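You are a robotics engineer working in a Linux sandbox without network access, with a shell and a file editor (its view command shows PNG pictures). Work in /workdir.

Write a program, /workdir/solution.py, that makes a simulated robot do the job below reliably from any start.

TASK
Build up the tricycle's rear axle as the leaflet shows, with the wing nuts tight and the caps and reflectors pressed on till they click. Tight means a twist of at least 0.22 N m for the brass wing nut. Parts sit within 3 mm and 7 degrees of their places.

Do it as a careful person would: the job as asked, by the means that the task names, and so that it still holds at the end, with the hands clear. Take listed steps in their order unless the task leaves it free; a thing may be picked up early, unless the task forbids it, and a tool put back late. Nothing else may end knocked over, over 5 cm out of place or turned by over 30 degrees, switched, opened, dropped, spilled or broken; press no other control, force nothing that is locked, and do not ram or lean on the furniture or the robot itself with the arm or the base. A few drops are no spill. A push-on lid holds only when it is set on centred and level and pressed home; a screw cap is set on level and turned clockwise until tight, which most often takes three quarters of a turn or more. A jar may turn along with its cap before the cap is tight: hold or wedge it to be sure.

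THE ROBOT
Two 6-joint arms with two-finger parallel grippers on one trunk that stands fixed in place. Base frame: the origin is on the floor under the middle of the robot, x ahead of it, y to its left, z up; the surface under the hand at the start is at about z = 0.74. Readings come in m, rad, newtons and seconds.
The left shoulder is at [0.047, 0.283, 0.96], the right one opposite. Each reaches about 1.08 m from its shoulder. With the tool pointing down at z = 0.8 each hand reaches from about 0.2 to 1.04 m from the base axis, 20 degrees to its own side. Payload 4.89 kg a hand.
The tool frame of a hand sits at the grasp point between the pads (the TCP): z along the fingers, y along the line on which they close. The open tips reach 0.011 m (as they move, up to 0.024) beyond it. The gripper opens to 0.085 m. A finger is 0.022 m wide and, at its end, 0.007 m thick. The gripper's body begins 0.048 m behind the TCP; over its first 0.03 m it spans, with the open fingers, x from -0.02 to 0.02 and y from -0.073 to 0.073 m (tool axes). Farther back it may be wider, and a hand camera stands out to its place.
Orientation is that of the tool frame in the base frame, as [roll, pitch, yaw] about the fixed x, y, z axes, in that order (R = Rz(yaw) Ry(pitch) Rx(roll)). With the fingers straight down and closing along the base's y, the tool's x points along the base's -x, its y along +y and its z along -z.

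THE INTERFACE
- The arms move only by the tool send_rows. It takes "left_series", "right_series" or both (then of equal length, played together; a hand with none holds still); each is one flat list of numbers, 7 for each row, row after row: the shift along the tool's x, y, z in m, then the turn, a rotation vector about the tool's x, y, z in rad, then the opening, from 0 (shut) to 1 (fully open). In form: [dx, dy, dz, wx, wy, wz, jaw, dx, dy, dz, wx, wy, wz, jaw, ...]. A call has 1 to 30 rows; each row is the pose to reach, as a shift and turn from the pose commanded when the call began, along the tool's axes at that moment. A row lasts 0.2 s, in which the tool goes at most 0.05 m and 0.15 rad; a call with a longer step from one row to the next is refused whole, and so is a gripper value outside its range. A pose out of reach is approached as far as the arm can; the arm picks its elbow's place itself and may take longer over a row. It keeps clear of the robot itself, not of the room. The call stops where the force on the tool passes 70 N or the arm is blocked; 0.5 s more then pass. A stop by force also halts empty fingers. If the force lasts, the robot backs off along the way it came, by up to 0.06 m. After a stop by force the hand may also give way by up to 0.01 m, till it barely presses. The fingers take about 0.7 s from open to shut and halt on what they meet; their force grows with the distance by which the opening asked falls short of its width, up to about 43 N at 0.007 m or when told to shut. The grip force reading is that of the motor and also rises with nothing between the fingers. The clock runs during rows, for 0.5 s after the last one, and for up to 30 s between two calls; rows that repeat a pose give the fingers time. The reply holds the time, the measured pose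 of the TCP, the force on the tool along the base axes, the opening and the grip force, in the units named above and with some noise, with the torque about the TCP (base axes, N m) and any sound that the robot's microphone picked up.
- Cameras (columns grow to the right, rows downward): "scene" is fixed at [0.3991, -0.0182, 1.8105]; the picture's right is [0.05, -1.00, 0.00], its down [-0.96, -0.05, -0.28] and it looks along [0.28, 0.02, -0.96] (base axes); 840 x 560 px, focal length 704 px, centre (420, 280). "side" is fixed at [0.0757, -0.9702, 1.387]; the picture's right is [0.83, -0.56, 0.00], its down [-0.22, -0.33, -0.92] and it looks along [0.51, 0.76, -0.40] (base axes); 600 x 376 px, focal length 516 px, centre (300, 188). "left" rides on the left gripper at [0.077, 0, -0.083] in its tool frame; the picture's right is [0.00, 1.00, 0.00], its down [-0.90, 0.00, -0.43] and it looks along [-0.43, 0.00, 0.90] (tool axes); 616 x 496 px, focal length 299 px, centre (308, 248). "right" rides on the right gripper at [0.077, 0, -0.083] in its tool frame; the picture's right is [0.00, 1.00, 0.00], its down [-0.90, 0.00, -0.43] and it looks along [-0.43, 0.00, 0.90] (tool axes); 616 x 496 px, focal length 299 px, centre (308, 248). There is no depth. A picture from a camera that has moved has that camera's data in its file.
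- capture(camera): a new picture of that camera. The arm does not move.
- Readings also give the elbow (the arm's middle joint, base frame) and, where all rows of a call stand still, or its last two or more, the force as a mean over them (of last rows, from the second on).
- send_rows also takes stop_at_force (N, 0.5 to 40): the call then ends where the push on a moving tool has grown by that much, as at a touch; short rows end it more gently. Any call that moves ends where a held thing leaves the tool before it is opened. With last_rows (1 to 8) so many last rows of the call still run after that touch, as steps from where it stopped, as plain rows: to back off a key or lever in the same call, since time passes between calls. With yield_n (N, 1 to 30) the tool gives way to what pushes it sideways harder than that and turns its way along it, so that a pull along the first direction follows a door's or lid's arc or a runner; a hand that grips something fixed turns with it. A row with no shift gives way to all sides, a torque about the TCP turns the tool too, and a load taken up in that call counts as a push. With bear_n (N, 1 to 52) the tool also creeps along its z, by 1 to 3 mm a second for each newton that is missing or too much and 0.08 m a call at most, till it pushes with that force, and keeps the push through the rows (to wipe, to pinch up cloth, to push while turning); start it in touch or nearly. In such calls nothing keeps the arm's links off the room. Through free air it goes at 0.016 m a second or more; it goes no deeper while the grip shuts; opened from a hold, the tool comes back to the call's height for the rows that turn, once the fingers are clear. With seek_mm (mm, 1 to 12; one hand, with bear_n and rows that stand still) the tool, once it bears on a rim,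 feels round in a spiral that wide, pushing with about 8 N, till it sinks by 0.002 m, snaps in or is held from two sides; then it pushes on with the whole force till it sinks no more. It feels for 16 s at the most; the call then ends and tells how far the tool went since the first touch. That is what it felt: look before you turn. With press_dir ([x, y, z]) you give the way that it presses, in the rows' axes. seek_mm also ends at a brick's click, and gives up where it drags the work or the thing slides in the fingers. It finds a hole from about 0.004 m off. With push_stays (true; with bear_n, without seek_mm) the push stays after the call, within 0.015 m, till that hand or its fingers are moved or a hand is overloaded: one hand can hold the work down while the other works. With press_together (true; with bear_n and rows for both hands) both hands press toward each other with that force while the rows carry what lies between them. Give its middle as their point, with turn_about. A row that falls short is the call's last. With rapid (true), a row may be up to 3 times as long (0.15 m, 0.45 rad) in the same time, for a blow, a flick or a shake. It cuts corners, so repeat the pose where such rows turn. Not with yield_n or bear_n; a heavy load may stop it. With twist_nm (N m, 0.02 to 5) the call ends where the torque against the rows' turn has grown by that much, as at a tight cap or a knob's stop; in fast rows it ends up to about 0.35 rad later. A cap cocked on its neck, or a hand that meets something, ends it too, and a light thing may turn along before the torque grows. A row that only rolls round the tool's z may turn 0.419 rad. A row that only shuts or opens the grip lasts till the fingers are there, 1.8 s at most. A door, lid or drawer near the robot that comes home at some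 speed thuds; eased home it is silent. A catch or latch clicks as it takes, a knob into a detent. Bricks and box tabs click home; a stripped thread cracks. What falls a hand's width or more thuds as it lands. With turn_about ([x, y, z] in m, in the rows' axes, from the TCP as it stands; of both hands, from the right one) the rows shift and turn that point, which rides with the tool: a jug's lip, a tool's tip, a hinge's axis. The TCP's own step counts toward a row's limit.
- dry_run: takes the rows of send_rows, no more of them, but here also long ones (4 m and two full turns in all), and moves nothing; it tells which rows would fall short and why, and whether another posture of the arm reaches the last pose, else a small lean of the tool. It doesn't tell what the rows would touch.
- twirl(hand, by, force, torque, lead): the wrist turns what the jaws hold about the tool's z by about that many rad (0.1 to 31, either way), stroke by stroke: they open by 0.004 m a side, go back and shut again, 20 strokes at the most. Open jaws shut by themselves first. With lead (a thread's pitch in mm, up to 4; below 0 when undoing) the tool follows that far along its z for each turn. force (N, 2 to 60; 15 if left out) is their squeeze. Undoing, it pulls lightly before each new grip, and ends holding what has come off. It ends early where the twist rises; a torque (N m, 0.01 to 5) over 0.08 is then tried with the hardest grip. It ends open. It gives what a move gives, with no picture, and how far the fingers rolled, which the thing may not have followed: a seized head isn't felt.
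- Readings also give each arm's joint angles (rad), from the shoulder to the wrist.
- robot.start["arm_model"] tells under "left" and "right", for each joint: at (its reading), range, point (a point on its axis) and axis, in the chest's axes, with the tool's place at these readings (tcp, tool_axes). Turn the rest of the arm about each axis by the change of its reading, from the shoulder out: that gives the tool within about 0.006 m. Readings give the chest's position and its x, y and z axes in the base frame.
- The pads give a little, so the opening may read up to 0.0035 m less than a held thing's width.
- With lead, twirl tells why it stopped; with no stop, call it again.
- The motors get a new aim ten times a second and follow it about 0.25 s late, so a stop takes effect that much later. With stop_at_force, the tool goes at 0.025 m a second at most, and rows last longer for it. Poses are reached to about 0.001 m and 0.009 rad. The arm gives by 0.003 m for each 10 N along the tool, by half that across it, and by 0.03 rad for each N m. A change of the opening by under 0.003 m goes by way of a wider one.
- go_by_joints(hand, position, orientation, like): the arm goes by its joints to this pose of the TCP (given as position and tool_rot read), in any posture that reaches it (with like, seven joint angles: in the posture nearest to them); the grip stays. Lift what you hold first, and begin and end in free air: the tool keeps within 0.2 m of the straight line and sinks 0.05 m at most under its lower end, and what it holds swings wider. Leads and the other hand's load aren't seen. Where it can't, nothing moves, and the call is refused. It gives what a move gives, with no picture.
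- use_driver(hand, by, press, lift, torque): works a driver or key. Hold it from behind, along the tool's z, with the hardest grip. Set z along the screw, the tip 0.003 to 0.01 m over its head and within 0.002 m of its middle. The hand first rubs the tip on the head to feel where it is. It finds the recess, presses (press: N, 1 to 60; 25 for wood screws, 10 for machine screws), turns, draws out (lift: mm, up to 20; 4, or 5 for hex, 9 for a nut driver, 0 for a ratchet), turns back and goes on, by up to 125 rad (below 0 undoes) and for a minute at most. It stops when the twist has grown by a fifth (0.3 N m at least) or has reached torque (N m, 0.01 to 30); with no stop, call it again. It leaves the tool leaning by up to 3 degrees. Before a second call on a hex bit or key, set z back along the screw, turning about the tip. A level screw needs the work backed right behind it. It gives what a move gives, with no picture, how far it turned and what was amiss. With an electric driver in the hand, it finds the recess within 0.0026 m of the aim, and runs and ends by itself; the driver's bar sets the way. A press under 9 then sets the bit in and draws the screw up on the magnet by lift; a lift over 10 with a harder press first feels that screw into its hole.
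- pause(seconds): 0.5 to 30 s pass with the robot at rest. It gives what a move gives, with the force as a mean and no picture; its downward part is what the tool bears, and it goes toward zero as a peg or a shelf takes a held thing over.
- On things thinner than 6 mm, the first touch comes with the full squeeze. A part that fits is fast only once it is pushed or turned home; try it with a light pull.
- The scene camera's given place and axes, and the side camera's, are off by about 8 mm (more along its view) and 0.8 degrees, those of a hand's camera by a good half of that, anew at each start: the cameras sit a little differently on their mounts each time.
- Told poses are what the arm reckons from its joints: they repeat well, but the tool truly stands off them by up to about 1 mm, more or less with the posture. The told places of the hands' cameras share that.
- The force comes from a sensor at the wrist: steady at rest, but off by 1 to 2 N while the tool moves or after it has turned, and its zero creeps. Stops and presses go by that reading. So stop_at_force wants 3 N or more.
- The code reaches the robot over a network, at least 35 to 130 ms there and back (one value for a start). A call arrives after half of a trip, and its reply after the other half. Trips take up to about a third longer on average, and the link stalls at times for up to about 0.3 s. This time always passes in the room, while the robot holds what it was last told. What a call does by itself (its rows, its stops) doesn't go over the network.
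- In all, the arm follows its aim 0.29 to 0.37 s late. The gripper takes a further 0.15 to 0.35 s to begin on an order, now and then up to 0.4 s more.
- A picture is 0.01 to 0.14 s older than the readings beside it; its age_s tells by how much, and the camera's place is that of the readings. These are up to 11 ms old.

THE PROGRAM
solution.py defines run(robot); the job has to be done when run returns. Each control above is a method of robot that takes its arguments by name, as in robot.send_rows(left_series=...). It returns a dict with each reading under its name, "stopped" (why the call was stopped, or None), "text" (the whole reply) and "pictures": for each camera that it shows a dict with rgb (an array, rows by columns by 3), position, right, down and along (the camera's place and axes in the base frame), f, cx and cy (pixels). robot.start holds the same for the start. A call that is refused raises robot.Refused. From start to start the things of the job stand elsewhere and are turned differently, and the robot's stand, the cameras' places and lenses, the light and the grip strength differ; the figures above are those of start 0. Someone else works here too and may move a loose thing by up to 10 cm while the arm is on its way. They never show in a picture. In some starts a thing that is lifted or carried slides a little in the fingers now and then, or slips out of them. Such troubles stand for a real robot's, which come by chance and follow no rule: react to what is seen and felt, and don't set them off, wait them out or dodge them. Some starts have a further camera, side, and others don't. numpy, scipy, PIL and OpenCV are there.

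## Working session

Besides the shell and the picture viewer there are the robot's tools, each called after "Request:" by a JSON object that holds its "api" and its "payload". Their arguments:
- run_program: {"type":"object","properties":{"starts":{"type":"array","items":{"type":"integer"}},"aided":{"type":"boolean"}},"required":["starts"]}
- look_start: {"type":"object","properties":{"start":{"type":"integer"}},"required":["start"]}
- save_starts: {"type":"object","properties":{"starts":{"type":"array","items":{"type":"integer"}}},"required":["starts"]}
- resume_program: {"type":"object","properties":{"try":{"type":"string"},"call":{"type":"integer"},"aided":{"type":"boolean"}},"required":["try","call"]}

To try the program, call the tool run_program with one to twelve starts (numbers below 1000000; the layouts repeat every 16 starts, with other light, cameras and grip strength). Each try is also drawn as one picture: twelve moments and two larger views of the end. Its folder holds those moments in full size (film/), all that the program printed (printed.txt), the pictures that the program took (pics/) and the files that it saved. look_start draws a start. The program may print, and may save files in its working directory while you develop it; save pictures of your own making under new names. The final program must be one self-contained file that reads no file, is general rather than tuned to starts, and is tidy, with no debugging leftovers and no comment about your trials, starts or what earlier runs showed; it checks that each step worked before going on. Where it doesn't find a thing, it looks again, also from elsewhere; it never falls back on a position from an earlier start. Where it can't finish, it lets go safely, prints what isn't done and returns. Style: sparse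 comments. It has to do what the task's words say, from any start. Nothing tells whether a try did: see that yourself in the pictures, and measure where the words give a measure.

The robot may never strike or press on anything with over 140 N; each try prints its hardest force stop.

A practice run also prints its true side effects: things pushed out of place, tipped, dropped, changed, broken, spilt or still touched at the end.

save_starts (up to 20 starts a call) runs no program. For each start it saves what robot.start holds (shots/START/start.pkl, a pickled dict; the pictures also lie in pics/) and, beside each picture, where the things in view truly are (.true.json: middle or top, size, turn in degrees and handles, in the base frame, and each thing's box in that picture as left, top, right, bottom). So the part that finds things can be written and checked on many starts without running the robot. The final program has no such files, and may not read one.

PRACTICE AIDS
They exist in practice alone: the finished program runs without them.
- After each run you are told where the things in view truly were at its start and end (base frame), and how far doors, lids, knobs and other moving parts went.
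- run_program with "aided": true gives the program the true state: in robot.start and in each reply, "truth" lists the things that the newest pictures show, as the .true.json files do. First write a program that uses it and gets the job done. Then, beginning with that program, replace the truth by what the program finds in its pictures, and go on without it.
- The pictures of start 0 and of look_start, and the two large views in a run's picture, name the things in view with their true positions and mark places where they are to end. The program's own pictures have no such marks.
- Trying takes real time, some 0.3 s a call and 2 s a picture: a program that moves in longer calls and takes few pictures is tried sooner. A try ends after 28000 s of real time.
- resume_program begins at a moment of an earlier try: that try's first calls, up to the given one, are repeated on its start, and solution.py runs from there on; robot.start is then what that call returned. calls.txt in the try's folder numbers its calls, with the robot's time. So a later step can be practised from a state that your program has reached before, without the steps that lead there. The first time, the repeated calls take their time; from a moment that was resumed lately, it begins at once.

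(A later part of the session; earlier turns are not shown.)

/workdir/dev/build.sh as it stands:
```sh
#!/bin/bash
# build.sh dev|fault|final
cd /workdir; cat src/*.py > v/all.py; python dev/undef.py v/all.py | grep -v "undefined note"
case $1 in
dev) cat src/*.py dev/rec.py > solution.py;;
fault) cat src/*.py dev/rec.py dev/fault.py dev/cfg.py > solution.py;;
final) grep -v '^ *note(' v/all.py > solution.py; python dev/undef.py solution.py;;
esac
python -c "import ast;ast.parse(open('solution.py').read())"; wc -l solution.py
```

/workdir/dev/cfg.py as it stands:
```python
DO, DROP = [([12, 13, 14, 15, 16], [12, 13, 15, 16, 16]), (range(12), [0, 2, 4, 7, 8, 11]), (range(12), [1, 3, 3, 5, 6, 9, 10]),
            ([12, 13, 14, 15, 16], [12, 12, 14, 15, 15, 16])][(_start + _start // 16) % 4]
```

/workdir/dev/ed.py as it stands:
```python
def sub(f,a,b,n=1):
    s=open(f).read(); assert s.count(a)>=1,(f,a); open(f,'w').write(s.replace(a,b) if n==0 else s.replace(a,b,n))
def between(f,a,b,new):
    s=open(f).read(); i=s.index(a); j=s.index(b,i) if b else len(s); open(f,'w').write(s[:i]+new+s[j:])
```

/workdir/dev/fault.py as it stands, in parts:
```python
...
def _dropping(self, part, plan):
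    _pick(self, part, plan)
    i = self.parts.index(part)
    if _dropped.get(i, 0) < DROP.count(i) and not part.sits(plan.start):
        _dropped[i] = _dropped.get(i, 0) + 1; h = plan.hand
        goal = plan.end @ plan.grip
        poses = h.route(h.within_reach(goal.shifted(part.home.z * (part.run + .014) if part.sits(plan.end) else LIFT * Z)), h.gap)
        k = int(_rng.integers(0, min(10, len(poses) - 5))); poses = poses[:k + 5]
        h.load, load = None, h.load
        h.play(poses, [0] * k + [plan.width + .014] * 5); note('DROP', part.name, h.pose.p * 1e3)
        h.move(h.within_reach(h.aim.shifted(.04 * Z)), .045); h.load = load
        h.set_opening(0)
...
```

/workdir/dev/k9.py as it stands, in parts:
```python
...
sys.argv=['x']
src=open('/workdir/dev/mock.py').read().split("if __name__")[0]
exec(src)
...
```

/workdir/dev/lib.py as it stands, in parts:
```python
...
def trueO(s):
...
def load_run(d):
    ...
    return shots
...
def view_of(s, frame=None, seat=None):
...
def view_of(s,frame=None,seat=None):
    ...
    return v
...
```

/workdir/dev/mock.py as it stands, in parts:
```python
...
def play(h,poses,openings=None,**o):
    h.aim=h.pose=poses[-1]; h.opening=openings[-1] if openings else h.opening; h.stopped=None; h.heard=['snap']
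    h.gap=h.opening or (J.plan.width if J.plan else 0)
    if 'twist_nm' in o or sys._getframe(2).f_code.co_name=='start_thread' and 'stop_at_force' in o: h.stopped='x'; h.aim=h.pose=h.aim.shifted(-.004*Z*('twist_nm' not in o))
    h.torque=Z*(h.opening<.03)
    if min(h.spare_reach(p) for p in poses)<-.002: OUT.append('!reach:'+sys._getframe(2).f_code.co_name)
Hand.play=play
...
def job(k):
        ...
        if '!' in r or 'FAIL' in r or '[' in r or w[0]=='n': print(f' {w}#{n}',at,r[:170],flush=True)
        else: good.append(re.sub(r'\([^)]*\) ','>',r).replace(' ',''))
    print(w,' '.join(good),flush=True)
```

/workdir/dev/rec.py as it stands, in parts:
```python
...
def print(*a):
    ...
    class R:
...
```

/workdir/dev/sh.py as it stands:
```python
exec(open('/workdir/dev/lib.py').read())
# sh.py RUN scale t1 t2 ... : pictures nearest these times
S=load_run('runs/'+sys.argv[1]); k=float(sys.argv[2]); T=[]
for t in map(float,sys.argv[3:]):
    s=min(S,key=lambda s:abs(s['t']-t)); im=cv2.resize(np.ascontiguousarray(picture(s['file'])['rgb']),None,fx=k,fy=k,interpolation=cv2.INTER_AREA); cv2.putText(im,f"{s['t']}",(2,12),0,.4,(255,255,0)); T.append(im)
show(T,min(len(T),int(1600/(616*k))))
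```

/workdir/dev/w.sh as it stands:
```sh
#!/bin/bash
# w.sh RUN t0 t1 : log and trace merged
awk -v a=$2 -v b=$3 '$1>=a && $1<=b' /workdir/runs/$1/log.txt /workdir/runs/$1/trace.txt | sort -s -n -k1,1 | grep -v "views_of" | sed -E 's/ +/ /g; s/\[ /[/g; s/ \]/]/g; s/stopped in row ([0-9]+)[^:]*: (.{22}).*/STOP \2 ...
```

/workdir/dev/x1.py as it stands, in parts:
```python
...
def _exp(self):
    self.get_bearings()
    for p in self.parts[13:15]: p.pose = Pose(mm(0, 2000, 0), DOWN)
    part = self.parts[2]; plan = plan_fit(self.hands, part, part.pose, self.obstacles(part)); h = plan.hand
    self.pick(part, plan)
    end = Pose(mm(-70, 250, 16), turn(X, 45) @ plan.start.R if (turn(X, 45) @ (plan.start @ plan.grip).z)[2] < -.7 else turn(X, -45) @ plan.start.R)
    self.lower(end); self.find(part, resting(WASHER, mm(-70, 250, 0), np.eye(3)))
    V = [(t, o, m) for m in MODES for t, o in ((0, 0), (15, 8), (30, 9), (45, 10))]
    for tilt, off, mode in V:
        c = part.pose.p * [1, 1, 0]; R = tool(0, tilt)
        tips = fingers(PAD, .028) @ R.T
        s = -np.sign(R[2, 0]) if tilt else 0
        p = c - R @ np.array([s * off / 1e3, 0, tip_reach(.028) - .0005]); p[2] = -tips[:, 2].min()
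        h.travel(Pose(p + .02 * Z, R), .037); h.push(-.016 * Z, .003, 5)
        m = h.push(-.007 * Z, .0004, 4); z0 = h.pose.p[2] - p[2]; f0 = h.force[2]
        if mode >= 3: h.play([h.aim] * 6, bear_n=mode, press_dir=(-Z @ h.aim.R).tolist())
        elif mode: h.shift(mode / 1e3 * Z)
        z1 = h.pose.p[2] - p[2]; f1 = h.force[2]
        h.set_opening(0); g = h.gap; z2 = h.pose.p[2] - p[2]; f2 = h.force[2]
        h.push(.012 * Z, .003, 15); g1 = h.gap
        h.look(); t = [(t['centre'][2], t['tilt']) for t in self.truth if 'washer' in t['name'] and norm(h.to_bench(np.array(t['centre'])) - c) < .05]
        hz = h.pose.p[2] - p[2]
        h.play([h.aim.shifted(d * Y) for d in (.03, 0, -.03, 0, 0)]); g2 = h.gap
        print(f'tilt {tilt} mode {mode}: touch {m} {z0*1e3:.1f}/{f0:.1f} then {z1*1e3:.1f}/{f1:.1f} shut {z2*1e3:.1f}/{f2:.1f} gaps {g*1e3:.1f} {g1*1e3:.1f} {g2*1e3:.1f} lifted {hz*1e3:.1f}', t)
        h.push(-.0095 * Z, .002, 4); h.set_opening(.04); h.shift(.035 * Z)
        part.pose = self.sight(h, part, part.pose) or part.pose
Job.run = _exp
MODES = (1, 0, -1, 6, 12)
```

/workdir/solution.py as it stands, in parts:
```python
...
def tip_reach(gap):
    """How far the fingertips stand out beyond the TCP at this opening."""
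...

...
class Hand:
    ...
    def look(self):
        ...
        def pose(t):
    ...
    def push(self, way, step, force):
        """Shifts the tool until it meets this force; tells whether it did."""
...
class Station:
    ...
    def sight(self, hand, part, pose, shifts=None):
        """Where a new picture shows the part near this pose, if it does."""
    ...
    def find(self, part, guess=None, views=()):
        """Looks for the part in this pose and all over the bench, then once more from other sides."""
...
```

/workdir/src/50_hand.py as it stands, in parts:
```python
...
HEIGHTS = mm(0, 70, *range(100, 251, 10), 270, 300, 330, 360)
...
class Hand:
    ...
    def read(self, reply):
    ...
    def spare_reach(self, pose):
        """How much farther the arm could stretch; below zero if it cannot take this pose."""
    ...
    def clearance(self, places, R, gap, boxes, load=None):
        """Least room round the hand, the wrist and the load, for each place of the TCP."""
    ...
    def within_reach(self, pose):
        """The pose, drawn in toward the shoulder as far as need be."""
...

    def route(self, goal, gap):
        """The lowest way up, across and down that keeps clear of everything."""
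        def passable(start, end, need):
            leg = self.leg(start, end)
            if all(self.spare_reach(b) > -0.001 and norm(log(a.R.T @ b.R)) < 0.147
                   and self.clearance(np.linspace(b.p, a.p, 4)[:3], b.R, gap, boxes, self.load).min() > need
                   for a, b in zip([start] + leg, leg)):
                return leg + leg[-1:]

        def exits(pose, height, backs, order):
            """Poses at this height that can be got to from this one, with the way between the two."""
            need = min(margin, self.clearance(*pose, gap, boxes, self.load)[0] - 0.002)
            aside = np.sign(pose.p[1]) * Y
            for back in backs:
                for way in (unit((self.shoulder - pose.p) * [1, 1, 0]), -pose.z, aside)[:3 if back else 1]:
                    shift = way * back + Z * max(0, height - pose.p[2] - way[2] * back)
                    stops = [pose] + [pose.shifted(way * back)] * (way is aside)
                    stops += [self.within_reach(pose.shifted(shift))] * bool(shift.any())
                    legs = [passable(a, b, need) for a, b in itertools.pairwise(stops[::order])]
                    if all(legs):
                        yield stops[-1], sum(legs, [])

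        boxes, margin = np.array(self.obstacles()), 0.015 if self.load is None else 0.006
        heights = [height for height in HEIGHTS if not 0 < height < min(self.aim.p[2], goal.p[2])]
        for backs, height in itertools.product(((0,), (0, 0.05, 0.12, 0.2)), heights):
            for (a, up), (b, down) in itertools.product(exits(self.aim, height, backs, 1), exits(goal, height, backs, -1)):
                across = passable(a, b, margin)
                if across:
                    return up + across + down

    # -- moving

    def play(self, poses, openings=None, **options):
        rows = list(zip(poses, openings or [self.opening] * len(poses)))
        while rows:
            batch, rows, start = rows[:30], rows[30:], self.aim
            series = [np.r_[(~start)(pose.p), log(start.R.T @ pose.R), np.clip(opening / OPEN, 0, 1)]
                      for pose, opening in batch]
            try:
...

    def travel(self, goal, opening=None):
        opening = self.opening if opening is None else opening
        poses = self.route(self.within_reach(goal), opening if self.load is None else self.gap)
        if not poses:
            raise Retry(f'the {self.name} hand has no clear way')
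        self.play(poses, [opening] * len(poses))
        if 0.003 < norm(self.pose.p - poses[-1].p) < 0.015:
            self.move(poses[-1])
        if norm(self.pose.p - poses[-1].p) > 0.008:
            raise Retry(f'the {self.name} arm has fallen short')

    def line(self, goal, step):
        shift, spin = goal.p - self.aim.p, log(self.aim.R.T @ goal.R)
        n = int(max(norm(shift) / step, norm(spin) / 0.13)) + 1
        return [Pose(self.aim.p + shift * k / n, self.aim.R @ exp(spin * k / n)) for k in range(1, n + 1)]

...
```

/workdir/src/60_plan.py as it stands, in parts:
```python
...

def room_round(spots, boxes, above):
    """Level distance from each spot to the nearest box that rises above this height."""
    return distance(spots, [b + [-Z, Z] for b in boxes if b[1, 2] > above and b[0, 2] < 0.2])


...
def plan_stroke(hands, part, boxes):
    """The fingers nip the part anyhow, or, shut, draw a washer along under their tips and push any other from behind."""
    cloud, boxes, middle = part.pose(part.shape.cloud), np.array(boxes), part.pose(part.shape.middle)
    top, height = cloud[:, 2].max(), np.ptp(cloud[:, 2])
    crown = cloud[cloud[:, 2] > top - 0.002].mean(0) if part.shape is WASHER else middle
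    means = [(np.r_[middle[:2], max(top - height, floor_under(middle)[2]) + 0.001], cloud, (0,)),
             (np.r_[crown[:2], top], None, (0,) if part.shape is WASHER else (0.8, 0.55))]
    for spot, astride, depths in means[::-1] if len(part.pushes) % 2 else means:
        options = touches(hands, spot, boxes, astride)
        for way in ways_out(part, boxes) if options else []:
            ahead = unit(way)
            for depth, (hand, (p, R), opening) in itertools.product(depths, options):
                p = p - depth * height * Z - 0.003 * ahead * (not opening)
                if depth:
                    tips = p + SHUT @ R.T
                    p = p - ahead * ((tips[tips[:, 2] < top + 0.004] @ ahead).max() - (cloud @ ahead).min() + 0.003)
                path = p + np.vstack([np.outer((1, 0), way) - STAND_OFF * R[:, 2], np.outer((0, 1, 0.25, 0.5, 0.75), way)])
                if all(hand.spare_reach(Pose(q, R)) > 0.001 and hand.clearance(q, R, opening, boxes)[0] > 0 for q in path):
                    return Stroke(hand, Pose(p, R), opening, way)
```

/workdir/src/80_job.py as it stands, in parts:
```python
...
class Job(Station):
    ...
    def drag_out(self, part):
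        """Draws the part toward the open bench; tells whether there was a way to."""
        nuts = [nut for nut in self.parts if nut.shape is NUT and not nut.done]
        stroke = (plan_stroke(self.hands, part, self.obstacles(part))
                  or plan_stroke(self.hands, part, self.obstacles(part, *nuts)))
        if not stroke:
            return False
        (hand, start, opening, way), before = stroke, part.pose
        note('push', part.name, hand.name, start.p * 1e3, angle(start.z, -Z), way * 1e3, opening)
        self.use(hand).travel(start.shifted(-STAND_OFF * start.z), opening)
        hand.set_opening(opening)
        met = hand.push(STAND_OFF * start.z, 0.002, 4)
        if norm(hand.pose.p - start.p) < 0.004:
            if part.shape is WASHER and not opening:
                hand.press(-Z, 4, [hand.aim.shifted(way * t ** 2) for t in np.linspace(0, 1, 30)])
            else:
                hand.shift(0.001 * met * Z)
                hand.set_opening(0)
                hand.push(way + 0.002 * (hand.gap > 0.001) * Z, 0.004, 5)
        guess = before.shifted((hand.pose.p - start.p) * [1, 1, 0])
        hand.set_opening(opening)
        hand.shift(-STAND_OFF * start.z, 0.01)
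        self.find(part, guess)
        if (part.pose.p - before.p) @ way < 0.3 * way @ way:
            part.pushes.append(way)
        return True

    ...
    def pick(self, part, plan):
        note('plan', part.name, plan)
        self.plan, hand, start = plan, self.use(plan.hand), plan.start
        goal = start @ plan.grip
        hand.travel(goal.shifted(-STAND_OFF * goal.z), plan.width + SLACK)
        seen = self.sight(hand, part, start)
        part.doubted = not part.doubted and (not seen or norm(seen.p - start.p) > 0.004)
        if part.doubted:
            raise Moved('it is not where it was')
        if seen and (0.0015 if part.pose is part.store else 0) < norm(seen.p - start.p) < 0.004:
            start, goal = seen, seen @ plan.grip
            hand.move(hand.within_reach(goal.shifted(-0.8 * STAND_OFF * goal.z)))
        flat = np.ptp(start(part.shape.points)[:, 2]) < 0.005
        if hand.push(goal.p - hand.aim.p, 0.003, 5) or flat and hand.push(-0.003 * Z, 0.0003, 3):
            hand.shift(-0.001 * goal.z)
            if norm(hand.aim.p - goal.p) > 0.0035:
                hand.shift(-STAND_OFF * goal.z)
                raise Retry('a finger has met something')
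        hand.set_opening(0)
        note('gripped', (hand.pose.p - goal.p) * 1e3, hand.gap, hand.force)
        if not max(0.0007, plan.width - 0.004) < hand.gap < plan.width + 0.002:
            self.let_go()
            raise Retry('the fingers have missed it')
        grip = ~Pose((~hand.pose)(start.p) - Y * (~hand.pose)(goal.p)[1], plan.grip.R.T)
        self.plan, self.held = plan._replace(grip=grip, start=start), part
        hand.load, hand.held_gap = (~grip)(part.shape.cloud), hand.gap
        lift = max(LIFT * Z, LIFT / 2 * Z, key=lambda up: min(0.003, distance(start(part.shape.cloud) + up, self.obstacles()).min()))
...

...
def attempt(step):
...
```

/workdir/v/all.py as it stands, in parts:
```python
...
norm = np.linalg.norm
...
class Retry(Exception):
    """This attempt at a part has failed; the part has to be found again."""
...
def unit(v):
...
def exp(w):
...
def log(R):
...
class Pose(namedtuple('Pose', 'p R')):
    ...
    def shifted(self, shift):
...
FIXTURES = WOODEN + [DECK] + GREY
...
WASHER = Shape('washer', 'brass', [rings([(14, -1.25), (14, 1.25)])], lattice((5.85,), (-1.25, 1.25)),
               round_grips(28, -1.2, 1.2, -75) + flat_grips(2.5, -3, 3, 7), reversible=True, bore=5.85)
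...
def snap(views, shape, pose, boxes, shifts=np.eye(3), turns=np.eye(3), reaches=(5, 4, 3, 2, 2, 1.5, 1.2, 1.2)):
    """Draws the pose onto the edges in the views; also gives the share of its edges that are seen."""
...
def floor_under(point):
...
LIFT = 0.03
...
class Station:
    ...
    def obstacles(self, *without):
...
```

View /workdir/v/a.png

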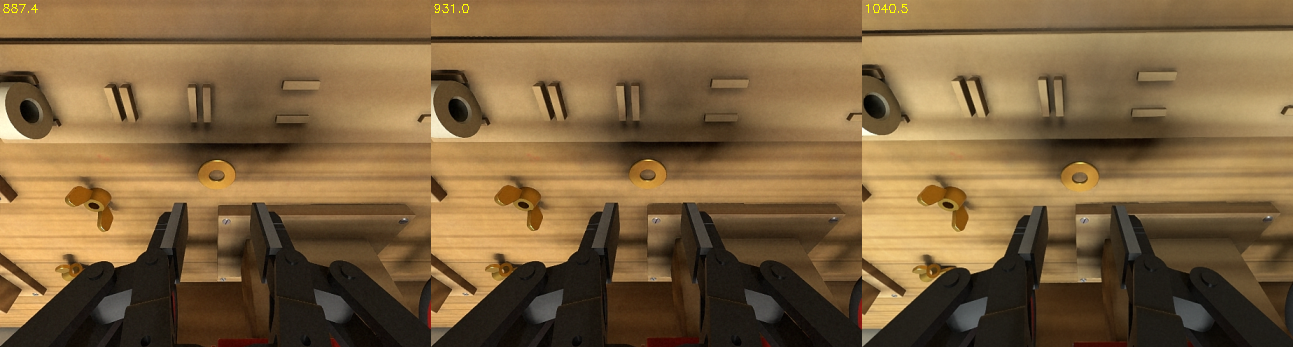

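```bash
cd /workdir && python - <<'EOF'
exec(open('dev/lib.py').read())
for run,a,b in (('029_start197',760,1130),('030_start197',100,470)):
  for s in load_run('runs/'+run):
    if a<s['t']<b and s['who'][0]=='sight':
        e=s['expect'][0]; F=Pose(s['frame'][:3],exp(Z*s['frame'][3]))
        t=[np.array(t['centre']) for t in s['truth'] if 'washer' in t['name'] and norm(np.array(t['centre'])-F(e))<.03]
        v=view_of(s); P,ed=snap([v],WASHER,Pose(*s['expect']),FIXTURES,(X,Y),())
        if t and (run[2]=='9' or s['n']%8<2): print(s['t'],s['hand'],e*1e3,(F(P.p)-t[0])*1e3,(s['frame'][:3]-trueO(197))*1e3)
EOF
grep -h -B3 "missed\|slipped" runs/029_start194/log.txt | grep -A3 "plan right washer" | cut -c1-130
```

```text
887.4 right [-99.04 -81.03   1.25] [-1.8   0.74  0.79] [-1.33  0.88  0.54]
931.0 right [-98.51 -79.95   1.25] [-1.25  0.81  0.79] [-1.33  0.88  0.54]
965.1 right [-97.63 -78.75   1.25] [-0.78  0.93  0.79] [-1.33  0.88  0.54]
998.8 right [-95.82 -76.88   1.25] [-1.66  0.85  0.79] [-1.33  0.88  0.54]
1040.5 left [-94.38 -76.47   1.25] [-0.27  0.86 -0.11] [-0.54 -0.03 -0.36]
1084.1 left [-93.68 -82.99   1.25] [-0.44  0.21 -0.11] [-0.54 -0.03 -0.36]
1127.8 right [-92.85 -78.43   1.25] [-1.08  1.07  0.79] [-1.33  0.88  0.54]
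114.1 left [-70.48 246.71   1.25] [-0.53 -0.08  0.21] [-0.1   0.25 -0.04]
188.6 left [-72.02 247.37   1.25] [-0.28 -0.61  0.21] [-0.1   0.25 -0.04]
262.2 left [-72.61 250.53   1.25] [-1.41  1.02  0.21] [-0.1   0.25 -0.04]
342.5 left [-72.03 251.13   1.25] [-1.38  0.45  0.21] [-0.1   0.25 -0.04]
421.8 left [-71.74 251.     1.25] [-0.91  0.24  0.21] [-0.1   0.25 -0.04]
 296.2 plan right washer 8.3 right w28 off [ 0.   0.  23.3] tilt 0>0 turn 0 to [-157.   -90.    14.2]
 306.9 sight right washer [-0.8  0.   0. ] 0.73
 315.7 gripped [-0.1 -0.3  1.7] 0 [-0.   0.2 -0.1]
 319.4 PRINT right washer: the fingers have missed it
--
 334.6 plan right washer 8.7 right w28 off [-10.    0.   23.3] tilt 15>15 turn 0 to [-157.   -90.    14.2]
 346.0 sight right washer [0.3 0.4 0. ] 0.89
 355.9 gripped [ 0.   0.3 -0.9] 0.0281 [-0.   0.2  0.3]
 358.3 PRINT right washer: the part has slipped in the right hand
```

```bash
cd /workdir && python - <<'EOF'
exec(open('dev/ed.py').read())
f='dev/x1.py'
sub(f,"V = [(t, o, m) for m in MODES for t, o in ((0, 0), (15, 8), (30, 9), (45, 10))]","V = [(t, o, m) for t in (15, 30, 45) for m in (1, 6) for o in (-1.5, -.5, .5, 1.5, 2.5, 3.5, 5)]; out = {}")
sub(f,"p = c - R @ np.array([s * off / 1e3, 0, tip_reach(.028) - .0005]);","p = c - R @ np.array([s * .011, 0, tip_reach(.028)]) - off / 1e3 * X;")
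between(f,"        h.look(); t =","        hz =","")
between(f,"        print(f'tilt","        h.push(-.0095","        out.setdefault((tilt, mode), []).append(f'{off}:{g*1e3:.1f}' + ('' if g2 > .02 else 'x' if g1 > .02 else 'X'))\n        if off == 5: print(tilt, mode, *out[tilt, mode])\n")
sub(f,"        part.pose = self.sight(h, part, part.pose) or part.pose","        seen = self.sight(h, part, part.pose)\n        if seen and norm(seen.p - part.pose.p) < .003: part.pose = self.sight(h, part, seen)\n        else: self.find(part, part.pose)")
EOF
cat src/*.py dev/rec.py dev/x1.py > solution.py
```

```text
(no output)
```

Request:
{"api": "run_program", "payload": {"starts": [197,194]}}

```text
start 197: the program ran to its end; ended at 1119 s after 614 calls; force stops 0; side effects: none; picture: runs/031_start197/film.png
truly, at the start (base frame, m): axle spacer middle [0.643, 0.13, 0.757], turned 0.0 degrees; axle washer middle [0.643, 0.18, 0.763], turned 0.0 degrees; axle washer middle [0.643, 0.22, 0.763], turned 0.0 degrees; repainted wheel middle [0.85, 0.44, 0.82], turned 0.0 degrees; linch pin middle [0.7, -0.185, 0.772], turned -90.0 degrees; axle spacer middle [0.643, 0.05, 0.757], turned 0.0 degrees; axle washer middle [0.643, 0.0, 0.763], turned 0.0 degrees; axle washer middle [0.643, -0.04, 0.763], turned 0.0 degrees; repainted wheel middle [0.85, -0.26, 0.82], turned 0.0 degrees; linch pin middle [0.7, -0.285, 0.772], turned -90.0 degrees; rubber tread middle [0.66, 0.415, 0.764], turned -90.0 degrees; axle cap middle [0.643, 0.269, 0.762], turned 0.0 degrees; tail reflector middle [0.642, -0.18, 0.761], turned -90.0 degrees; brass wing nut middle [0.854, -0.119, 0.751], turned -112.0 degrees; axle cap middle [0.643, -0.09, 0.762], turned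 0.0 degrees; tail reflector middle [0.642, -0.29, 0.761], turned -90.0 degrees
truly, at the end (base frame, m): axle spacer middle [0.643, 0.13, 0.757], turned 0.0 degrees; axle washer middle [0.796, 0.338, 0.741], turned -83.0 degrees; axle washer middle [0.643, 0.22, 0.763], turned 0.0 degrees; repainted wheel middle [0.85, 0.44, 0.82], turned 0.0 degrees; linch pin middle [0.7, -0.185, 0.772], turned -90.0 degrees; axle spacer middle [0.643, 0.05, 0.757], turned 0.0 degrees; axle washer middle [0.643, 0.0, 0.763], turned 0.0 degrees; axle washer middle [0.643, -0.04, 0.763], turned 0.0 degrees; repainted wheel middle [0.85, -0.26, 0.82], turned 0.0 degrees; linch pin middle [0.7, -0.285, 0.772], turned -90.0 degrees; rubber tread middle [0.667, 0.39, 0.764], turned -101.0 degrees; axle cap middle [0.643, 0.269, 0.762], turned 0.0 degrees; tail reflector middle [0.642, -0.18, 0.761], turned -90.0 degrees; brass wing nut middle [0.854, -0.119, 0.751], turned -112.0 degrees; axle cap middle [0.643, -0.09, 0.762], turned 0.0 degrees; tail reflector middle [0.642, -0.29, 0.761], turned -90.0 degrees
15 1 -1.5:26.9 -0.5:26.9 0.5:26.9 1.5:26.9 2.5:26.9 3.5:26.9 5:0.0X
15 6 -1.5:26.9 -0.5:28.0 0.5:28.0x 1.5:27.2X 2.5:26.9X 3.5:0.0X 5:0.0X
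30 1 -1.5:0.0X -0.5:27.2 0.5:27.2 1.5:27.2 2.5:26.9 3.5:0.0X 5:0.0X
30 6 -1.5:27.7 -0.5:27.2 0.5:27.2 1.5:27.2 2.5:26.9 3.5:0.0X 5:0.0X
45 1 -1.5:27.2 -0.5:27.2 0.5:27.2 1.5:27.2 2.5:26.9X 3.5:0.0X 5:0.0X
45 6 -1.5:26.9X -0.5:27.7 0.5:27.2 1.5:26.3X 2.5:25.2X 3.5:24.9 5:24.1X
Not done: right spacer, left spacer, left washer, right washer, right wheel, left wheel, left washer, right washer, right linch pin, left linch pin, left cap, right cap, tread, left wing nut, right wing nut, right reflector, left reflector.

start 194: the program ran to its end; ended at 1081 s after 592 calls; force stops 0; side effects: none; picture: runs/031_start194/film.png
truly, at the start (base frame, m): axle spacer middle [0.643, 0.08, 0.757], turned 0.0 degrees; axle washer middle [0.643, 0.13, 0.763], turned 0.0 degrees; axle washer middle [0.643, 0.17, 0.763], turned 0.0 degrees; repainted wheel middle [0.85, 0.39, 0.82], turned 0.0 degrees; linch pin middle [0.7, -0.235, 0.772], turned -90.0 degrees; axle spacer middle [0.643, 0.0, 0.757], turned 0.0 degrees; axle washer middle [0.643, -0.05, 0.763], turned 0.0 degrees; axle washer middle [0.643, -0.09, 0.763], turned 0.0 degrees; repainted wheel middle [0.85, -0.31, 0.82], turned 0.0 degrees; linch pin middle [0.7, -0.335, 0.772], turned -90.0 degrees; rubber tread middle [0.66, 0.365, 0.764], turned -90.0 degrees; axle cap middle [0.643, 0.219, 0.762], turned 0.0 degrees; tail reflector middle [0.642, -0.23, 0.761], turned -90.0 degrees; brass wing nut middle [0.978, -0.221, 0.751], turned 31.0 degrees; axle cap middle [0.643, -0.14, 0.762], turned 0.0 degrees; tail reflector middle [0.642, -0.34, 0.761], turned -90.0 degrees
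truly, at the end (base frame, m): axle spacer middle [0.643, 0.08, 0.757], turned 0.0 degrees; axle washer middle [0.814, 0.298, 0.741], turned -102.0 degrees; axle washer middle [0.643, 0.17, 0.763], turned 0.0 degrees; repainted wheel middle [0.85, 0.39, 0.82], turned 0.0 degrees; linch pin middle [0.7, -0.235, 0.772], turned -90.0 degrees; axle spacer middle [0.643, 0.0, 0.757], turned 0.0 degrees; axle washer middle [0.643, -0.05, 0.763], turned 0.0 degrees; axle washer middle [0.643, -0.09, 0.763], turned 0.0 degrees; repainted wheel middle [0.85, -0.31, 0.82], turned 0.0 degrees; linch pin middle [0.7, -0.335, 0.772], turned -90.0 degrees; rubber tread middle [0.66, 0.365, 0.764], turned -90.0 degrees; axle cap middle [0.643, 0.219, 0.762], turned 0.0 degrees; tail reflector middle [0.642, -0.23, 0.761], turned -90.0 degrees; brass wing nut middle [0.978, -0.221, 0.751], turned 31.0 degrees; axle cap middle [0.643, -0.14, 0.762], turned 0.0 degrees; tail reflector middle [0.642, -0.34, 0.761], turned -90.0 degrees
15 1 -1.5:26.9 -0.5:26.9 0.5:26.9 1.5:26.9 2.5:26.9 3.5:26.9 5:26.9
15 6 -1.5:26.9 -0.5:26.9 0.5:26.9 1.5:26.9 2.5:26.9 3.5:26.9 5:26.9
30 1 -1.5:26.9 -0.5:26.9 0.5:26.9 1.5:26.9 2.5:26.9 3.5:0.0X 5:0.0X
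30 6 -1.5:27.2 -0.5:27.2 0.5:27.2 1.5:26.9 2.5:26.9 3.5:26.9 5:0.0X
45 1 -1.5:27.2 -0.5:27.2 0.5:26.9 1.5:26.9 2.5:0.0X 3.5:0.0X 5:0.0X
45 6 -1.5:28.1 -0.5:25.7X 0.5:26.4X 1.5:26.0X 2.5:26.0X 3.5:24.8 5:24.0X
Not done: right spacer, left spacer, left washer, right washer, right wheel, left wheel, left washer, right washer, right linch pin, left linch pin, left cap, right cap, tread, left wing nut, right wing nut, right reflector, left reflector.
```

```bash
cd /workdir && dev/w.sh 029_start194 306 316 | grep -v sight; dev/w.sh 029_start194 346 359| grep -v sight; for d in runs/02[0-2]_*; do grep -A4 "plan.*washer.*tilt 0>0" $d/log.txt | grep -B2 "PRINT" | sed "s/^/${d:5} /" | cut -c1-100; done
```

```text
 306.9 right travel<pick [-98.4 -209.6 59.8] F[2.8 -1. -1.] gap 37.2 
 308.2 right move<pick [-98.5 -209.5 52.2] F[3.1 -0.8 -1.8] gap 37.2 
 311.0 right push<pick [-98.8 -209.8 25.] F[-0.6 0.3 1.5] gap 37.2 
 312.9 right push<pick [-98.8 -209.8 25.] F[0.3 -0.1 1.2] gap 37.2 STOP F 
 314.1 right move<shift [-98.8 -209.7 26.1] F[0.2 -0.1 -0.2] gap 37.2 
 315.7 gripped [-0.1 -0.3 1.7] 0 [-0. 0.2 -0.1]
 315.7 right set_opening<pick [-98.8 -209.8 26.2] F[-0. 0.2 -0.1] gap 0.0 
 346.0 right travel<pick [-97.4 -215. 60.2] F[3.7 -1.6 -0.7] gap 36.7 
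 347.4 right move<pick [-97.7 -212.8 53.5] F[4.1 -1.4 -1.] gap 36.7 
 350.2 right push<pick [-97.6 -205. 26.4] F[0. -0.3 0.4] gap 36.7 
 352.8 right push<pick [-97.5 -205. 24.3] F[0.1 0.2 0.4] gap 36.7 STOP F 
 354.0 right move<shift [-97.6 -205.2 25.2] F[0.1 0.2 -0.3] gap 36.7 
 355.9 gripped [0. 0.3 -0.9] 0.0281 [-0. 0.2 0.3]
 355.9 right set_opening<pick [-97.6 -205.2 25.4] F[-0. 0.2 0.3] gap 28.1 
 358.3 PRINT right washer: the part has slipped in the right hand
 358.3 right push<pick [-97.6 -205.9 54.6] F[-0. 0.2 -0.4] gap 0.0 STOP the held thing left th
021_start129  577.9 sight right washer [-0.1  0.1  0. ] 0.85
021_start129  586.0 gripped [ 0.5 -0.2 -0.6] 0.0281 [-1.  -0.5  5.2]
021_start129  591.3 PRINT right washer: the part has slipped in the right hand
021_start130  346.1 sight right washer [-0.2  0.2  0. ] 0.88
021_start130  355.7 gripped [-0.  -0.6  2.3] 0 [-2.  -0.5  6.6]
021_start130  359.5 PRINT right washer: the fingers have missed it
021_start131  268.5 sight left washer [-0.3  0.3  0. ] 0.84
021_start131  277.1 gripped [ 0.4 -0.   0.1] 0.0276 [-0.5 -0.   0.5]
021_start131  281.7 PRINT left washer: the part has slipped in the left hand
```

```bash
cd /workdir && python dev/sh.py 029_start194 0.7 306.9 319.5 346; dev/w.sh 021_start130 346 356 | grep -v sight;  dev/w.sh 021_start131 268 278 | grep -v sight; dev/w.sh 021_start129 577 587 | grep -v sight
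```

```text
 346.1 right travel<pick [-155.2 -66.6 67.2] F[-4.6 0.2 -1.5] gap 36.9 
 347.4 right move<pick [-155.2 -66.4 60.2] F[-5.2 -0.1 -1.4] gap 36.9 
 350.2 right push<pick [-155.2 -66.4 32.6] F[0.7 -0.1 -0.2] gap 36.9 
 352.8 right push<pick [-154.3 -66.5 31.6] F[1.1 0.1 0.4] gap 36.9 STOP F 
 353.9 right move<shift [-155.4 -67.1 32.4] F[0.2 0. -0.3] gap 36.9 
 355.7 gripped [-0. -0.6 2.3] 0 [-2. -0.5 6.6]
 355.7 right set_opening<pick [-155.7 -67.1 34.9] F[-2. -0.5 6.6] gap 0.0 
 268.5 left travel<pick [-156.8 110. 67.7] F[2.6 -3.8 -1.6] gap 37.7 
 269.8 left move<pick [-156.8 109.9 60.8] F[2.7 -4. -2.1] gap 37.7 
 272.5 left push<pick [-156.7 110.3 32.9] F[0.3 0.4 0.5] gap 37.7 
 274.4 left push<pick [-156.6 110.1 31.4] F[-0.8 0.2 0.] gap 37.7 STOP F 
 275.6 left move<shift [-156.7 110.1 32.5] F[-0.7 -0.2 -0.2] gap 37.7 
 277.1 gripped [0.4 -0. 0.1] 0.0276 [-0.5 -0. 0.5]
 277.1 left set_opening<pick [-156.7 110.2 32.7] F[-0.5 -0. 0.5] gap 27.6 
 577.9 right travel<pick [-156.3 -151.2 67.6] F[0.5 -0.4 8.6] gap 36.7 
 579.1 right move<pick [-156.6 -151.4 60.2] F[0.2 -0.1 8.8] gap 36.7 
 581.8 right push<pick [-156.3 -151.5 32.4] F[0.9 -0.4 0.1] gap 36.7 
 584.5 right push<pick [-156.4 -151.6 31.1] F[0.4 0.2 2.3] gap 36.7 
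 586.0 gripped [0.5 -0.2 -0.6] 0.0281 [-1. -0.5 5.2]
 586.0 right set_opening<pick [-156.1 -151.5 32.] F[-1. -0.5 5.2] gap 28.1 
```

View /workdir/v/a.png

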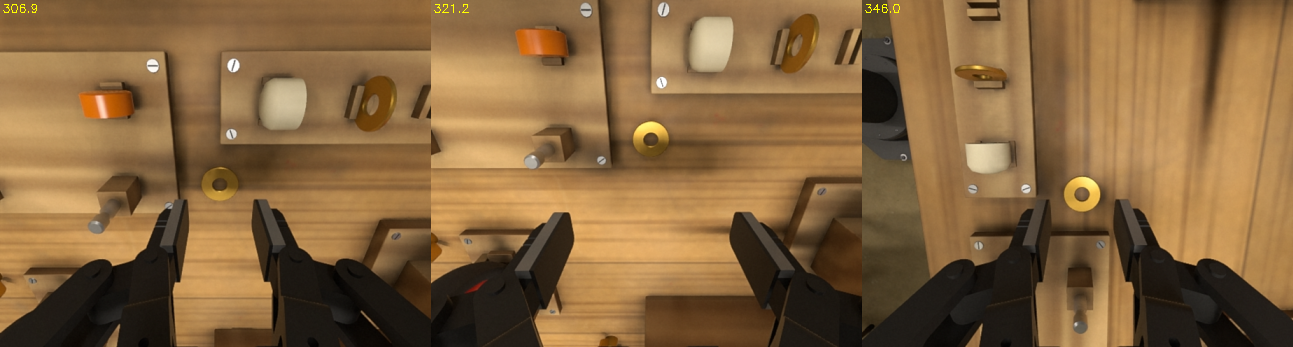

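```bash
cd /workdir && cat > dev/ns.py <<'EOF'
import glob,re,sys
for d in sorted(glob.glob('/workdir/runs/0*')):
    if int(d[14:17])<int(sys.argv[1]): continue
    try: L=open(d+'/log.txt').read().split('\n'); T=open(d+'/trace.txt').read().split('\n')
    except: continue
    for i,l in enumerate(L):
        if 'has slipped' in l and ('DROP' in L[i-1])==(len(sys.argv)>2):
            pl=[x for x in L[:i] if x[7:11]=='plan'][-1]; g=[x for x in L[:i] if 'gripped' in x][-1]
            tr=[x for x in T if x[:6]==l[:6]][0]; at=re.search(r'\[(.*?)\]',tr)[1].split()
            j=next((k for k in range(i+1,len(L)) if L[k][7:11] in('plan','push','PRIN')),len(L))
            ins=[x for x in L[i:j] if 'inspect' in x]; m=re.findall(r'\[(.*?)\] ?([\d.]*)',ins[-1])[1] if ins else ('','')
            print(d[14:17]+d[23:],l.split('PRINT ')[1].split(':')[0].replace('right','R').replace('left','L'),'c'+re.search(r' ([\d.]+) (left|right) w\d',pl)[1],f"+{float(l[:6])-float(g[:6]):.1f}s",*[round(float(a)) for a in at],'->',*[round(float(a)) for a in m[0].split()],'/'+m[1].split('.')[0],L[j][7:11] if j<len(L) and L[j][7:11]!='plan' else '')
EOF
python dev/ns.py 17
```

```text
01784 R wing nut c2.8 +5.4s 32 -253 58 -> / PRIN
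01784 R wing nut c2.8 +6.2s 32 -253 58 -> / 
01790 L tread c2.8 +2.1s -141 325 71 -> / PRIN
01790 L tread c2.8 +3.3s -141 325 71 -> / 
018106 R spacer c1.6 +2.1s -119 -49 62 -> -120 -33 8 /90 
018106 R spacer c2.8 +2.0s -123 -32 62 -> -107 -14 7 /90 
018107 R spacer c3.5 +5.4s -3 -206 125 -> -14 -174 8 /90 
018107 R spacer c3.5 +2.3s -157 -43 67 -> -158 -27 17 /90 
018110 R spacer c3.7 +3.6s -121 -51 83 -> -88 -46 9 /90 
01896 R wheel c0.0 +2.2s 50 -350 185 -> 48 -350 79 /90 
01897 R washer c11.1 +5.5s -66 -143 160 -> 14 -135 1 /0 PRIN
020115 L wing nut c2.6 +9.2s -132 -324 38 -> 34 -251 0 /0 
020117 R wheel c0.0 +4.7s -3 -207 206 -> -1 -208 22 /9 
020117 L tread c3.5 +4.2s -139 322 219 -> -67 337 7 /9 
020117 L tread c7.2 +9.7s -3 0 151 -> -2 0 114 /13 push
020119 L linch pin c4.2 +5.3s -47 -28 250 -> -83 -176 4 /90 push
020121 L spacer c3.4 +5.5s -3 202 123 -> -6 184 8 /90 
020121 L wheel c0.0 +4.0s 14 253 220 -> -110 267 -26 /31 PRIN
021129 R washer c7.3 +5.3s -157 -130 45 -> -145 -132 14 /21 
021131 L washer c7.2 +4.6s -157 90 62 -> -144 85 14 /19 
021141 L linch pin c4.2 +7.1s -61 -94 241 -> -79 -114 2 /90 push
021142 R wheel c0.2 +2.2s 31 -350 182 -> 50 -350 80 /90 
021142 L wheel c5.3 +2.3s -19 340 92 -> -18 347 31 /14 
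021142 L wheel c5.3 +2.6s -18 339 92 -> -18 348 30 /14 
021142 R washer c0.6 +4.6s -156 -135 178 -> -159 -155 10 /0 
022150 R wing nut c9.9 +5.7s -67 287 71 -> -70 252 0 /0 
022158 R wing nut c1.8 +2.6s -104 -144 57 -> -100 -144 0 /0 
022159 R washer c0.2 +4.3s -156 -96 140 -> -156 -71 13 /12 
022159 tread c3.5 +7.8s -28 54 200 -> -138 79 15 /15 push
022164 L linch pin c4.1 +6.9s -69 -126 239 -> -89 -168 4 /90 push
022164 tread c3.5 +4.5s -141 326 164 -> -112 79 234 /90 PRIN
022170 L reflector c1.2 +4.1s -143 -170 85 -> -151 -245 14 /180 
025179 R reflector c1.4 +4.7s -132 -228 93 -> -146 -303 21 /90 
029194 R washer c8.7 +2.4s -98 -206 55 -> -94 -208 1 /0 
029197 R washer c12.3 +5.3s -129 -176 95 -> -82 -147 1 /0 push
029197 R washer c9.3 +1.2s -96 -81 28 -> -98 -80 1 /0 
029197 R washer c10.2 +1.3s -92 -77 31 -> -94 -83 1 /0 
029206 R spacer c3.7 +5.5s -70 -135 140 -> -97 43 8 /90 
029206 L spacer c3.4 +2.1s -157 45 67 -> -157 40 17 /90 
029206 L spacer c4.5 +3.9s -81 -165 100 -> -50 -172 8 /90 
029206 L cap c3.1 +9.0s -9 196 161 -> -34 368 9 /0 
```

```bash
cd /workdir && python - <<'EOF'
exec(open('dev/ed.py').read())
f='src/50_hand.py'
between(f,"    def route(self, goal, gap):","    # -- moving",'''    def room(self, a, b, gap, boxes):
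        """Least room on the step from one pose to the next."""
        return self.clearance(np.linspace(b.p, a.p, 5)[:4], b.R, gap, boxes, self.load).min()

    def route(self, goal, gap, boxes):
        """The lowest way up, across and down that keeps clear of everything."""
        def passable(start, end, need):
            leg = self.leg(start, end)
            if all(self.spare_reach(b) > -0.001 and norm(log(a.R.T @ b.R)) < 0.147 and self.room(a, b, gap, boxes) > need
                   for a, b in zip([start] + leg, leg)):
                return leg + leg[-1:]

        def exits(pose, order):
            """Poses at the height that can be got to from this one, with the way between the two."""
            room, aside = self.room(pose, pose, gap, boxes), np.sign(pose.p[1]) * Y
            need = min(margin, max(room - 0.002, min(room, 0.002) - squeeze))
            for back in backs:
                for way in (unit((self.shoulder - pose.p) * [1, 1, 0]), -pose.z, aside)[:3 if back else 1]:
                    shift = way * back + Z * max(0, height - pose.p[2] - way[2] * back)
                    stops = [pose] + [pose.shifted(way * back)] * (way is aside)
                    stops += [self.within_reach(pose.shifted(shift))] * bool(shift.any())
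                    legs = [passable(a, b, need) for a, b in itertools.pairwise(stops[::order])]
                    if all(legs):
                        yield stops[-1], sum(legs, [])

        margin, detours = 0.015 if self.load is None else 0.006, (0, 0.05, 0.12, 0.2)
        heights = [height for height in HEIGHTS if not 0 < height < min(self.aim.p[2], goal.p[2])]
        for (backs, squeeze), height in itertools.product((((0,), 0.0003), (detours, 0.0003), (detours, 0.004)), heights):
            for (a, up), (b, down) in itertools.product(exits(self.aim, 1), exits(goal, -1)):
                across = passable(a, b, margin)
                if across:
                    return up + across + down

''')
between(f,"    def travel(self","        if 0.003 < norm",'''    def travel(self, goal, opening=None):
        """Goes by a clear way, feeling along where it is narrow."""
        opening = self.opening if opening is None else opening
        gap, boxes = opening if self.load is None else self.gap, np.array(self.obstacles())
        poses = self.route(self.within_reach(goal), gap, boxes)
        if not poses:
            raise Retry(f'the {self.name} hand has no clear way')
        steps = zip([self.aim] + poses, poses)
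        for narrow, stretch in itertools.groupby(steps, lambda step: self.room(*step, gap, boxes) < 0.004):
            stretch = [pose for _, pose in stretch]
            self.play(stretch, [opening] * len(stretch), **({'stop_at_force': 15} if narrow else {}))
            if narrow and self.stopped:
                self.aim = self.pose
                raise Retry(f'the {self.name} hand has met something')
''')
f='src/80_job.py'
sub(f,"if part.shape is WASHER and not opening:","if lies_thin(part) and not opening:")
sub(f,"""        flat = np.ptp(start(part.shape.points)[:, 2]) < 0.005
        if hand.push(goal.p - hand.aim.p, 0.003, 5) or flat and hand.push(-0.003 * Z, 0.0003, 3):
""","""        if lies_thin(part) and start.p[2] < floor_under(start.p)[2] + 0.003:
            # only the lowest corner of a slanted pad gets down beside it
            goal = goal.shifted(-0.08 * (~goal)(start.p)[0] * goal.R[:, 0] * [1, 1, 0])
        if hand.push(goal.p - hand.aim.p, 0.003, 5) or lies_thin(part) and hand.push(-0.003 * Z, 0.0003, 3):
""")
f='src/60_plan.py'
sub(f,"if part.shape is WASHER else middle","if lies_thin(part) else middle")
sub(f,"(0,) if part.shape is WASHER else (0.8, 0.55)","(0,) if lies_thin(part) else (0.8, 0.55)")
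sub(f,"def room_round","""def lies_thin(part):
    return np.ptp(part.pose(part.shape.points)[:, 2]) < 0.005


def room_round""")
EOF
grep -n "route(" dev/*.py src/*.py | cut -c1-120; cat dev/k6.py | head -20; grep -h "push .*washer" runs/02[0-2]_*/log.txt | wc -l; grep -h -B1 "push .*washer" runs/02[0-2]_*/log.txt | cut -c1-110
```

```text
dev/e10.py:21:        poses = hand.route((plan.end @ plan.grip).shifted(part.home.z * (part.run + 0.014)), hand.gap)
dev/fault.py:20:        poses = h.route(h.within_reach(goal.shifted(part.home.z * (part.run + .014) if part.sits(plan.en
dev/k2.py:10:        h=s.hand; h.aim=Pose(mm(-260,h.side*490,280),tool(-h.side*60,10)); r=h.route(s.start.shifted(-STAND
dev/mc.py:22:    if not h.route(h.within_reach(g.shifted(-STAND_OFF*g.z)),pl.width+SLACK): return '!in'
dev/mc.py:24:    r=h.route(h.within_reach(end),pl.width); J.held=None; h.load=None
dev/mc.py:27:    return '' if h.route(Pose(mm(-260,h.side*490,280),tool(-h.side*60,10)),pl.width+SLACK) else '!out'
src/50_hand.py:111:    def route(self, goal, gap, boxes):
src/50_hand.py:182:        poses = self.route(self.within_reach(goal), gap, boxes)
exec(open('/workdir/dev/k4.py').read().split("if __name__")[0])
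def state(run,t):
    S=pickle.load(open(f'runs/{run}/shots.pkl','rb')); s=next(s for s in S if s['t']>t)
    J=Job(None); J.hands=fake_hands(int(run.split('start')[1]),J.hazards)
    for p,q in zip(J.parts,s['poses']): p.pose=q and Pose(*q)
    return J
if __name__=='__main__':
    J=state('021_start131',712); p=J.parts[8]; B=J.obstacles(p); H=J.hands
    print(p.pose.p*1e3,p.pose.z,[q.pose.p*1e3 for q in J.parts[13:15]])
    print(say(plan_fit(H,p,p.pose,B)),say(plan_regrip(H,p,p.pose,B)))
    print(np.array(free_spots(PIN,SPOTS,B))*1e3)
    for s in free_spots(PIN,SPOTS,B):
        ends=[resting(PIN,s,turn(Z,a)@p.pose.R) for a in range(0,360,45)]
        print(s*1e3,[round(m.cost,1) for m in moves(H,p,p.pose,ends,LIFT*Z,B)],[ (lambda m:m and round(m.cost,1))(plan_next(H,p,e,B)) for e in ends])
    for yaw in range(0,360,60):
        P=Pose(p.pose.p+mm(0,0,23),tool(yaw,0)); print(yaw,why(H[1],P,.018,np.array(B)))
2
 270.3 inspect left washer [ 40. 124.  12.] [ 47.6 125.4  14.8] 90 0.7807 0.7697
 270.3 push left washer left [ 53.3 125.6  53.6] 24 [ 0. 30.  0.]
 300.5 inspect left washer [ 47.8 155.1  14. ] [ 46.7 139.4   1. ] 0 0.8106 0.8241
 300.5 push left washer left [ 40.1 141.6  28.2] 36 [-106.1  106.1    0. ]
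```

```bash
cd /workdir && python - <<'EOF'
exec(open('dev/ed.py').read())
f='src/80_job.py'
sub(f,"hand.push(-0.003 * Z, 0.0003, 3):","hand.push(-0.005 * Z, 0.0004, 4):")
sub(f,"if norm(hand.aim.p - goal.p) > 0.0035:","if (goal.p - hand.aim.p) @ goal.z > 0.0035:")
sub('dev/fault.py',"else LIFT * Z)), h.gap)","else LIFT * Z)), h.gap, np.array(h.obstacles()))")
sub('dev/mock.py',"    if min(h.spare_reach","    if 'stop_at_force' in o and sys._getframe(1).f_code.co_name=='travel': OUT.append(f'~{len(poses)}')\n    if min(h.spare_reach")
EOF
cat > dev/mfull.py <<'EOF'
import sys
A=sys.argv[1:]
exec(open('/workdir/dev/mock.py').read().split("if __name__")[0])
for k in map(int,A):
    J=job(k); print(k,re.sub(r'\([^)]*\) ','>',attempt(J.run)),flush=True)
EOF
(time python dev/mfull.py 0 1 2 3 4 5 6 7) > v/m1.txt 2>&1 &
(time python dev/mfull.py 8 9 10 11 12 13 14 15) > v/m2.txt 2>&1; wait; cat v/m1.txt v/m2.txt
```

```text
0 r3 l3 l0 r0 r0 l0 l1 r1 ~2 r3 l4 l1 r1 l4 r2>~1 r4 r4 r1 r1
1 r12>~1 r3 l3 l0 r0 r0 l0 l1 r1 ~2 r3 l4 l1 r1 l4 r3 r4 r1 r1
2 r3 l3 l0 r0 r0 l0 l1 r1 ~2 r3 l4 l1 r1 l4 r4 r6>~2 r3 r1 r1
3 r4>l7>~2 r6 l3 l0 r1 r0 l0 l1 r1 ~2 r4 l4 l1 r1 l4 r3>l7 r3>l6 r1 l2
4 r7>r4 l3 l0 r0 r0 l0 l1 r1 ~2 r4 l4 l1 r1 l4 l5 r9>r4 r1 r2
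5 r5>r3 l3 l0 r0 r0 l0 l1 r1 ~2 r3 l4 l1 r1 l4 r4 r4 ~1 r1 r1
6 r13>r3 l3 l0 r0 r0 l0 l1 r1 ~2 r3 l4 l1 r1 l4 r4 r10>r3 r1 r1
7 r3 l3 l0 r0 r0 l0 l1 r1 ~2 r3 l4 l1 r1 l4 r2>r4 r3 r1 r1

real	4m31.155s
user	4m27.399s
sys	0m0.106s
8 r5>r3 l3 l0 r0 r0 l0 l1 r1 ~2 r3 l4 l1 r1 l4 r4 r9>r3 r1 r1
9 r5>r4 l3 l0 r0 r0 l0 l1 r1 ~2 r3 l4 l1 r1 l4 l4 r7>r3 r1 r1
10 r3 l3 l0 r0 r0 l0 l1 r1 ~2 r3 l4 l1 r1 l4 r1>r4 r10>r3 r1 r1
11 r3 l3 l0 r0 r0 l0 l1 r1 ~2 r3 l4 l1 r1 l4 r4 r3 r1 r1
12 r3 l3 l0 r0 r0 l0 l1 r1 ~2 r3 l4 l1 r1 l4 r4 r10>r3 r1 r1
13 r6>r7>r3 l3 l0 r0 r0 l0 l1 r1 ~2 r3 l4 l1 r1 l4 r4 r3 r1 r1
14 r4 l3 l0 r0 r0 l0 l1 r1 ~2 r3 l4 l1 r1 l4 r1>l5 r2>r4 r1 r1
15 r5>~2 r3 ~1 l3 l0 r0 r0 l0 l1 r1 ~2 r3 l4 l1 r1 l4 r4 r3 r1 r1

real	4m43.589s
user	4m40.765s
sys	0m0.076s
```

```bash
cd /workdir && dev/build.sh dev
```

```text
unknown attrs {'stop', 'Refused', 'send_rows', 'x', '_replace', 'capture'}
unused {'__call__', '__init__', '__matmul__', '__invert__'}
1726 solution.py
```

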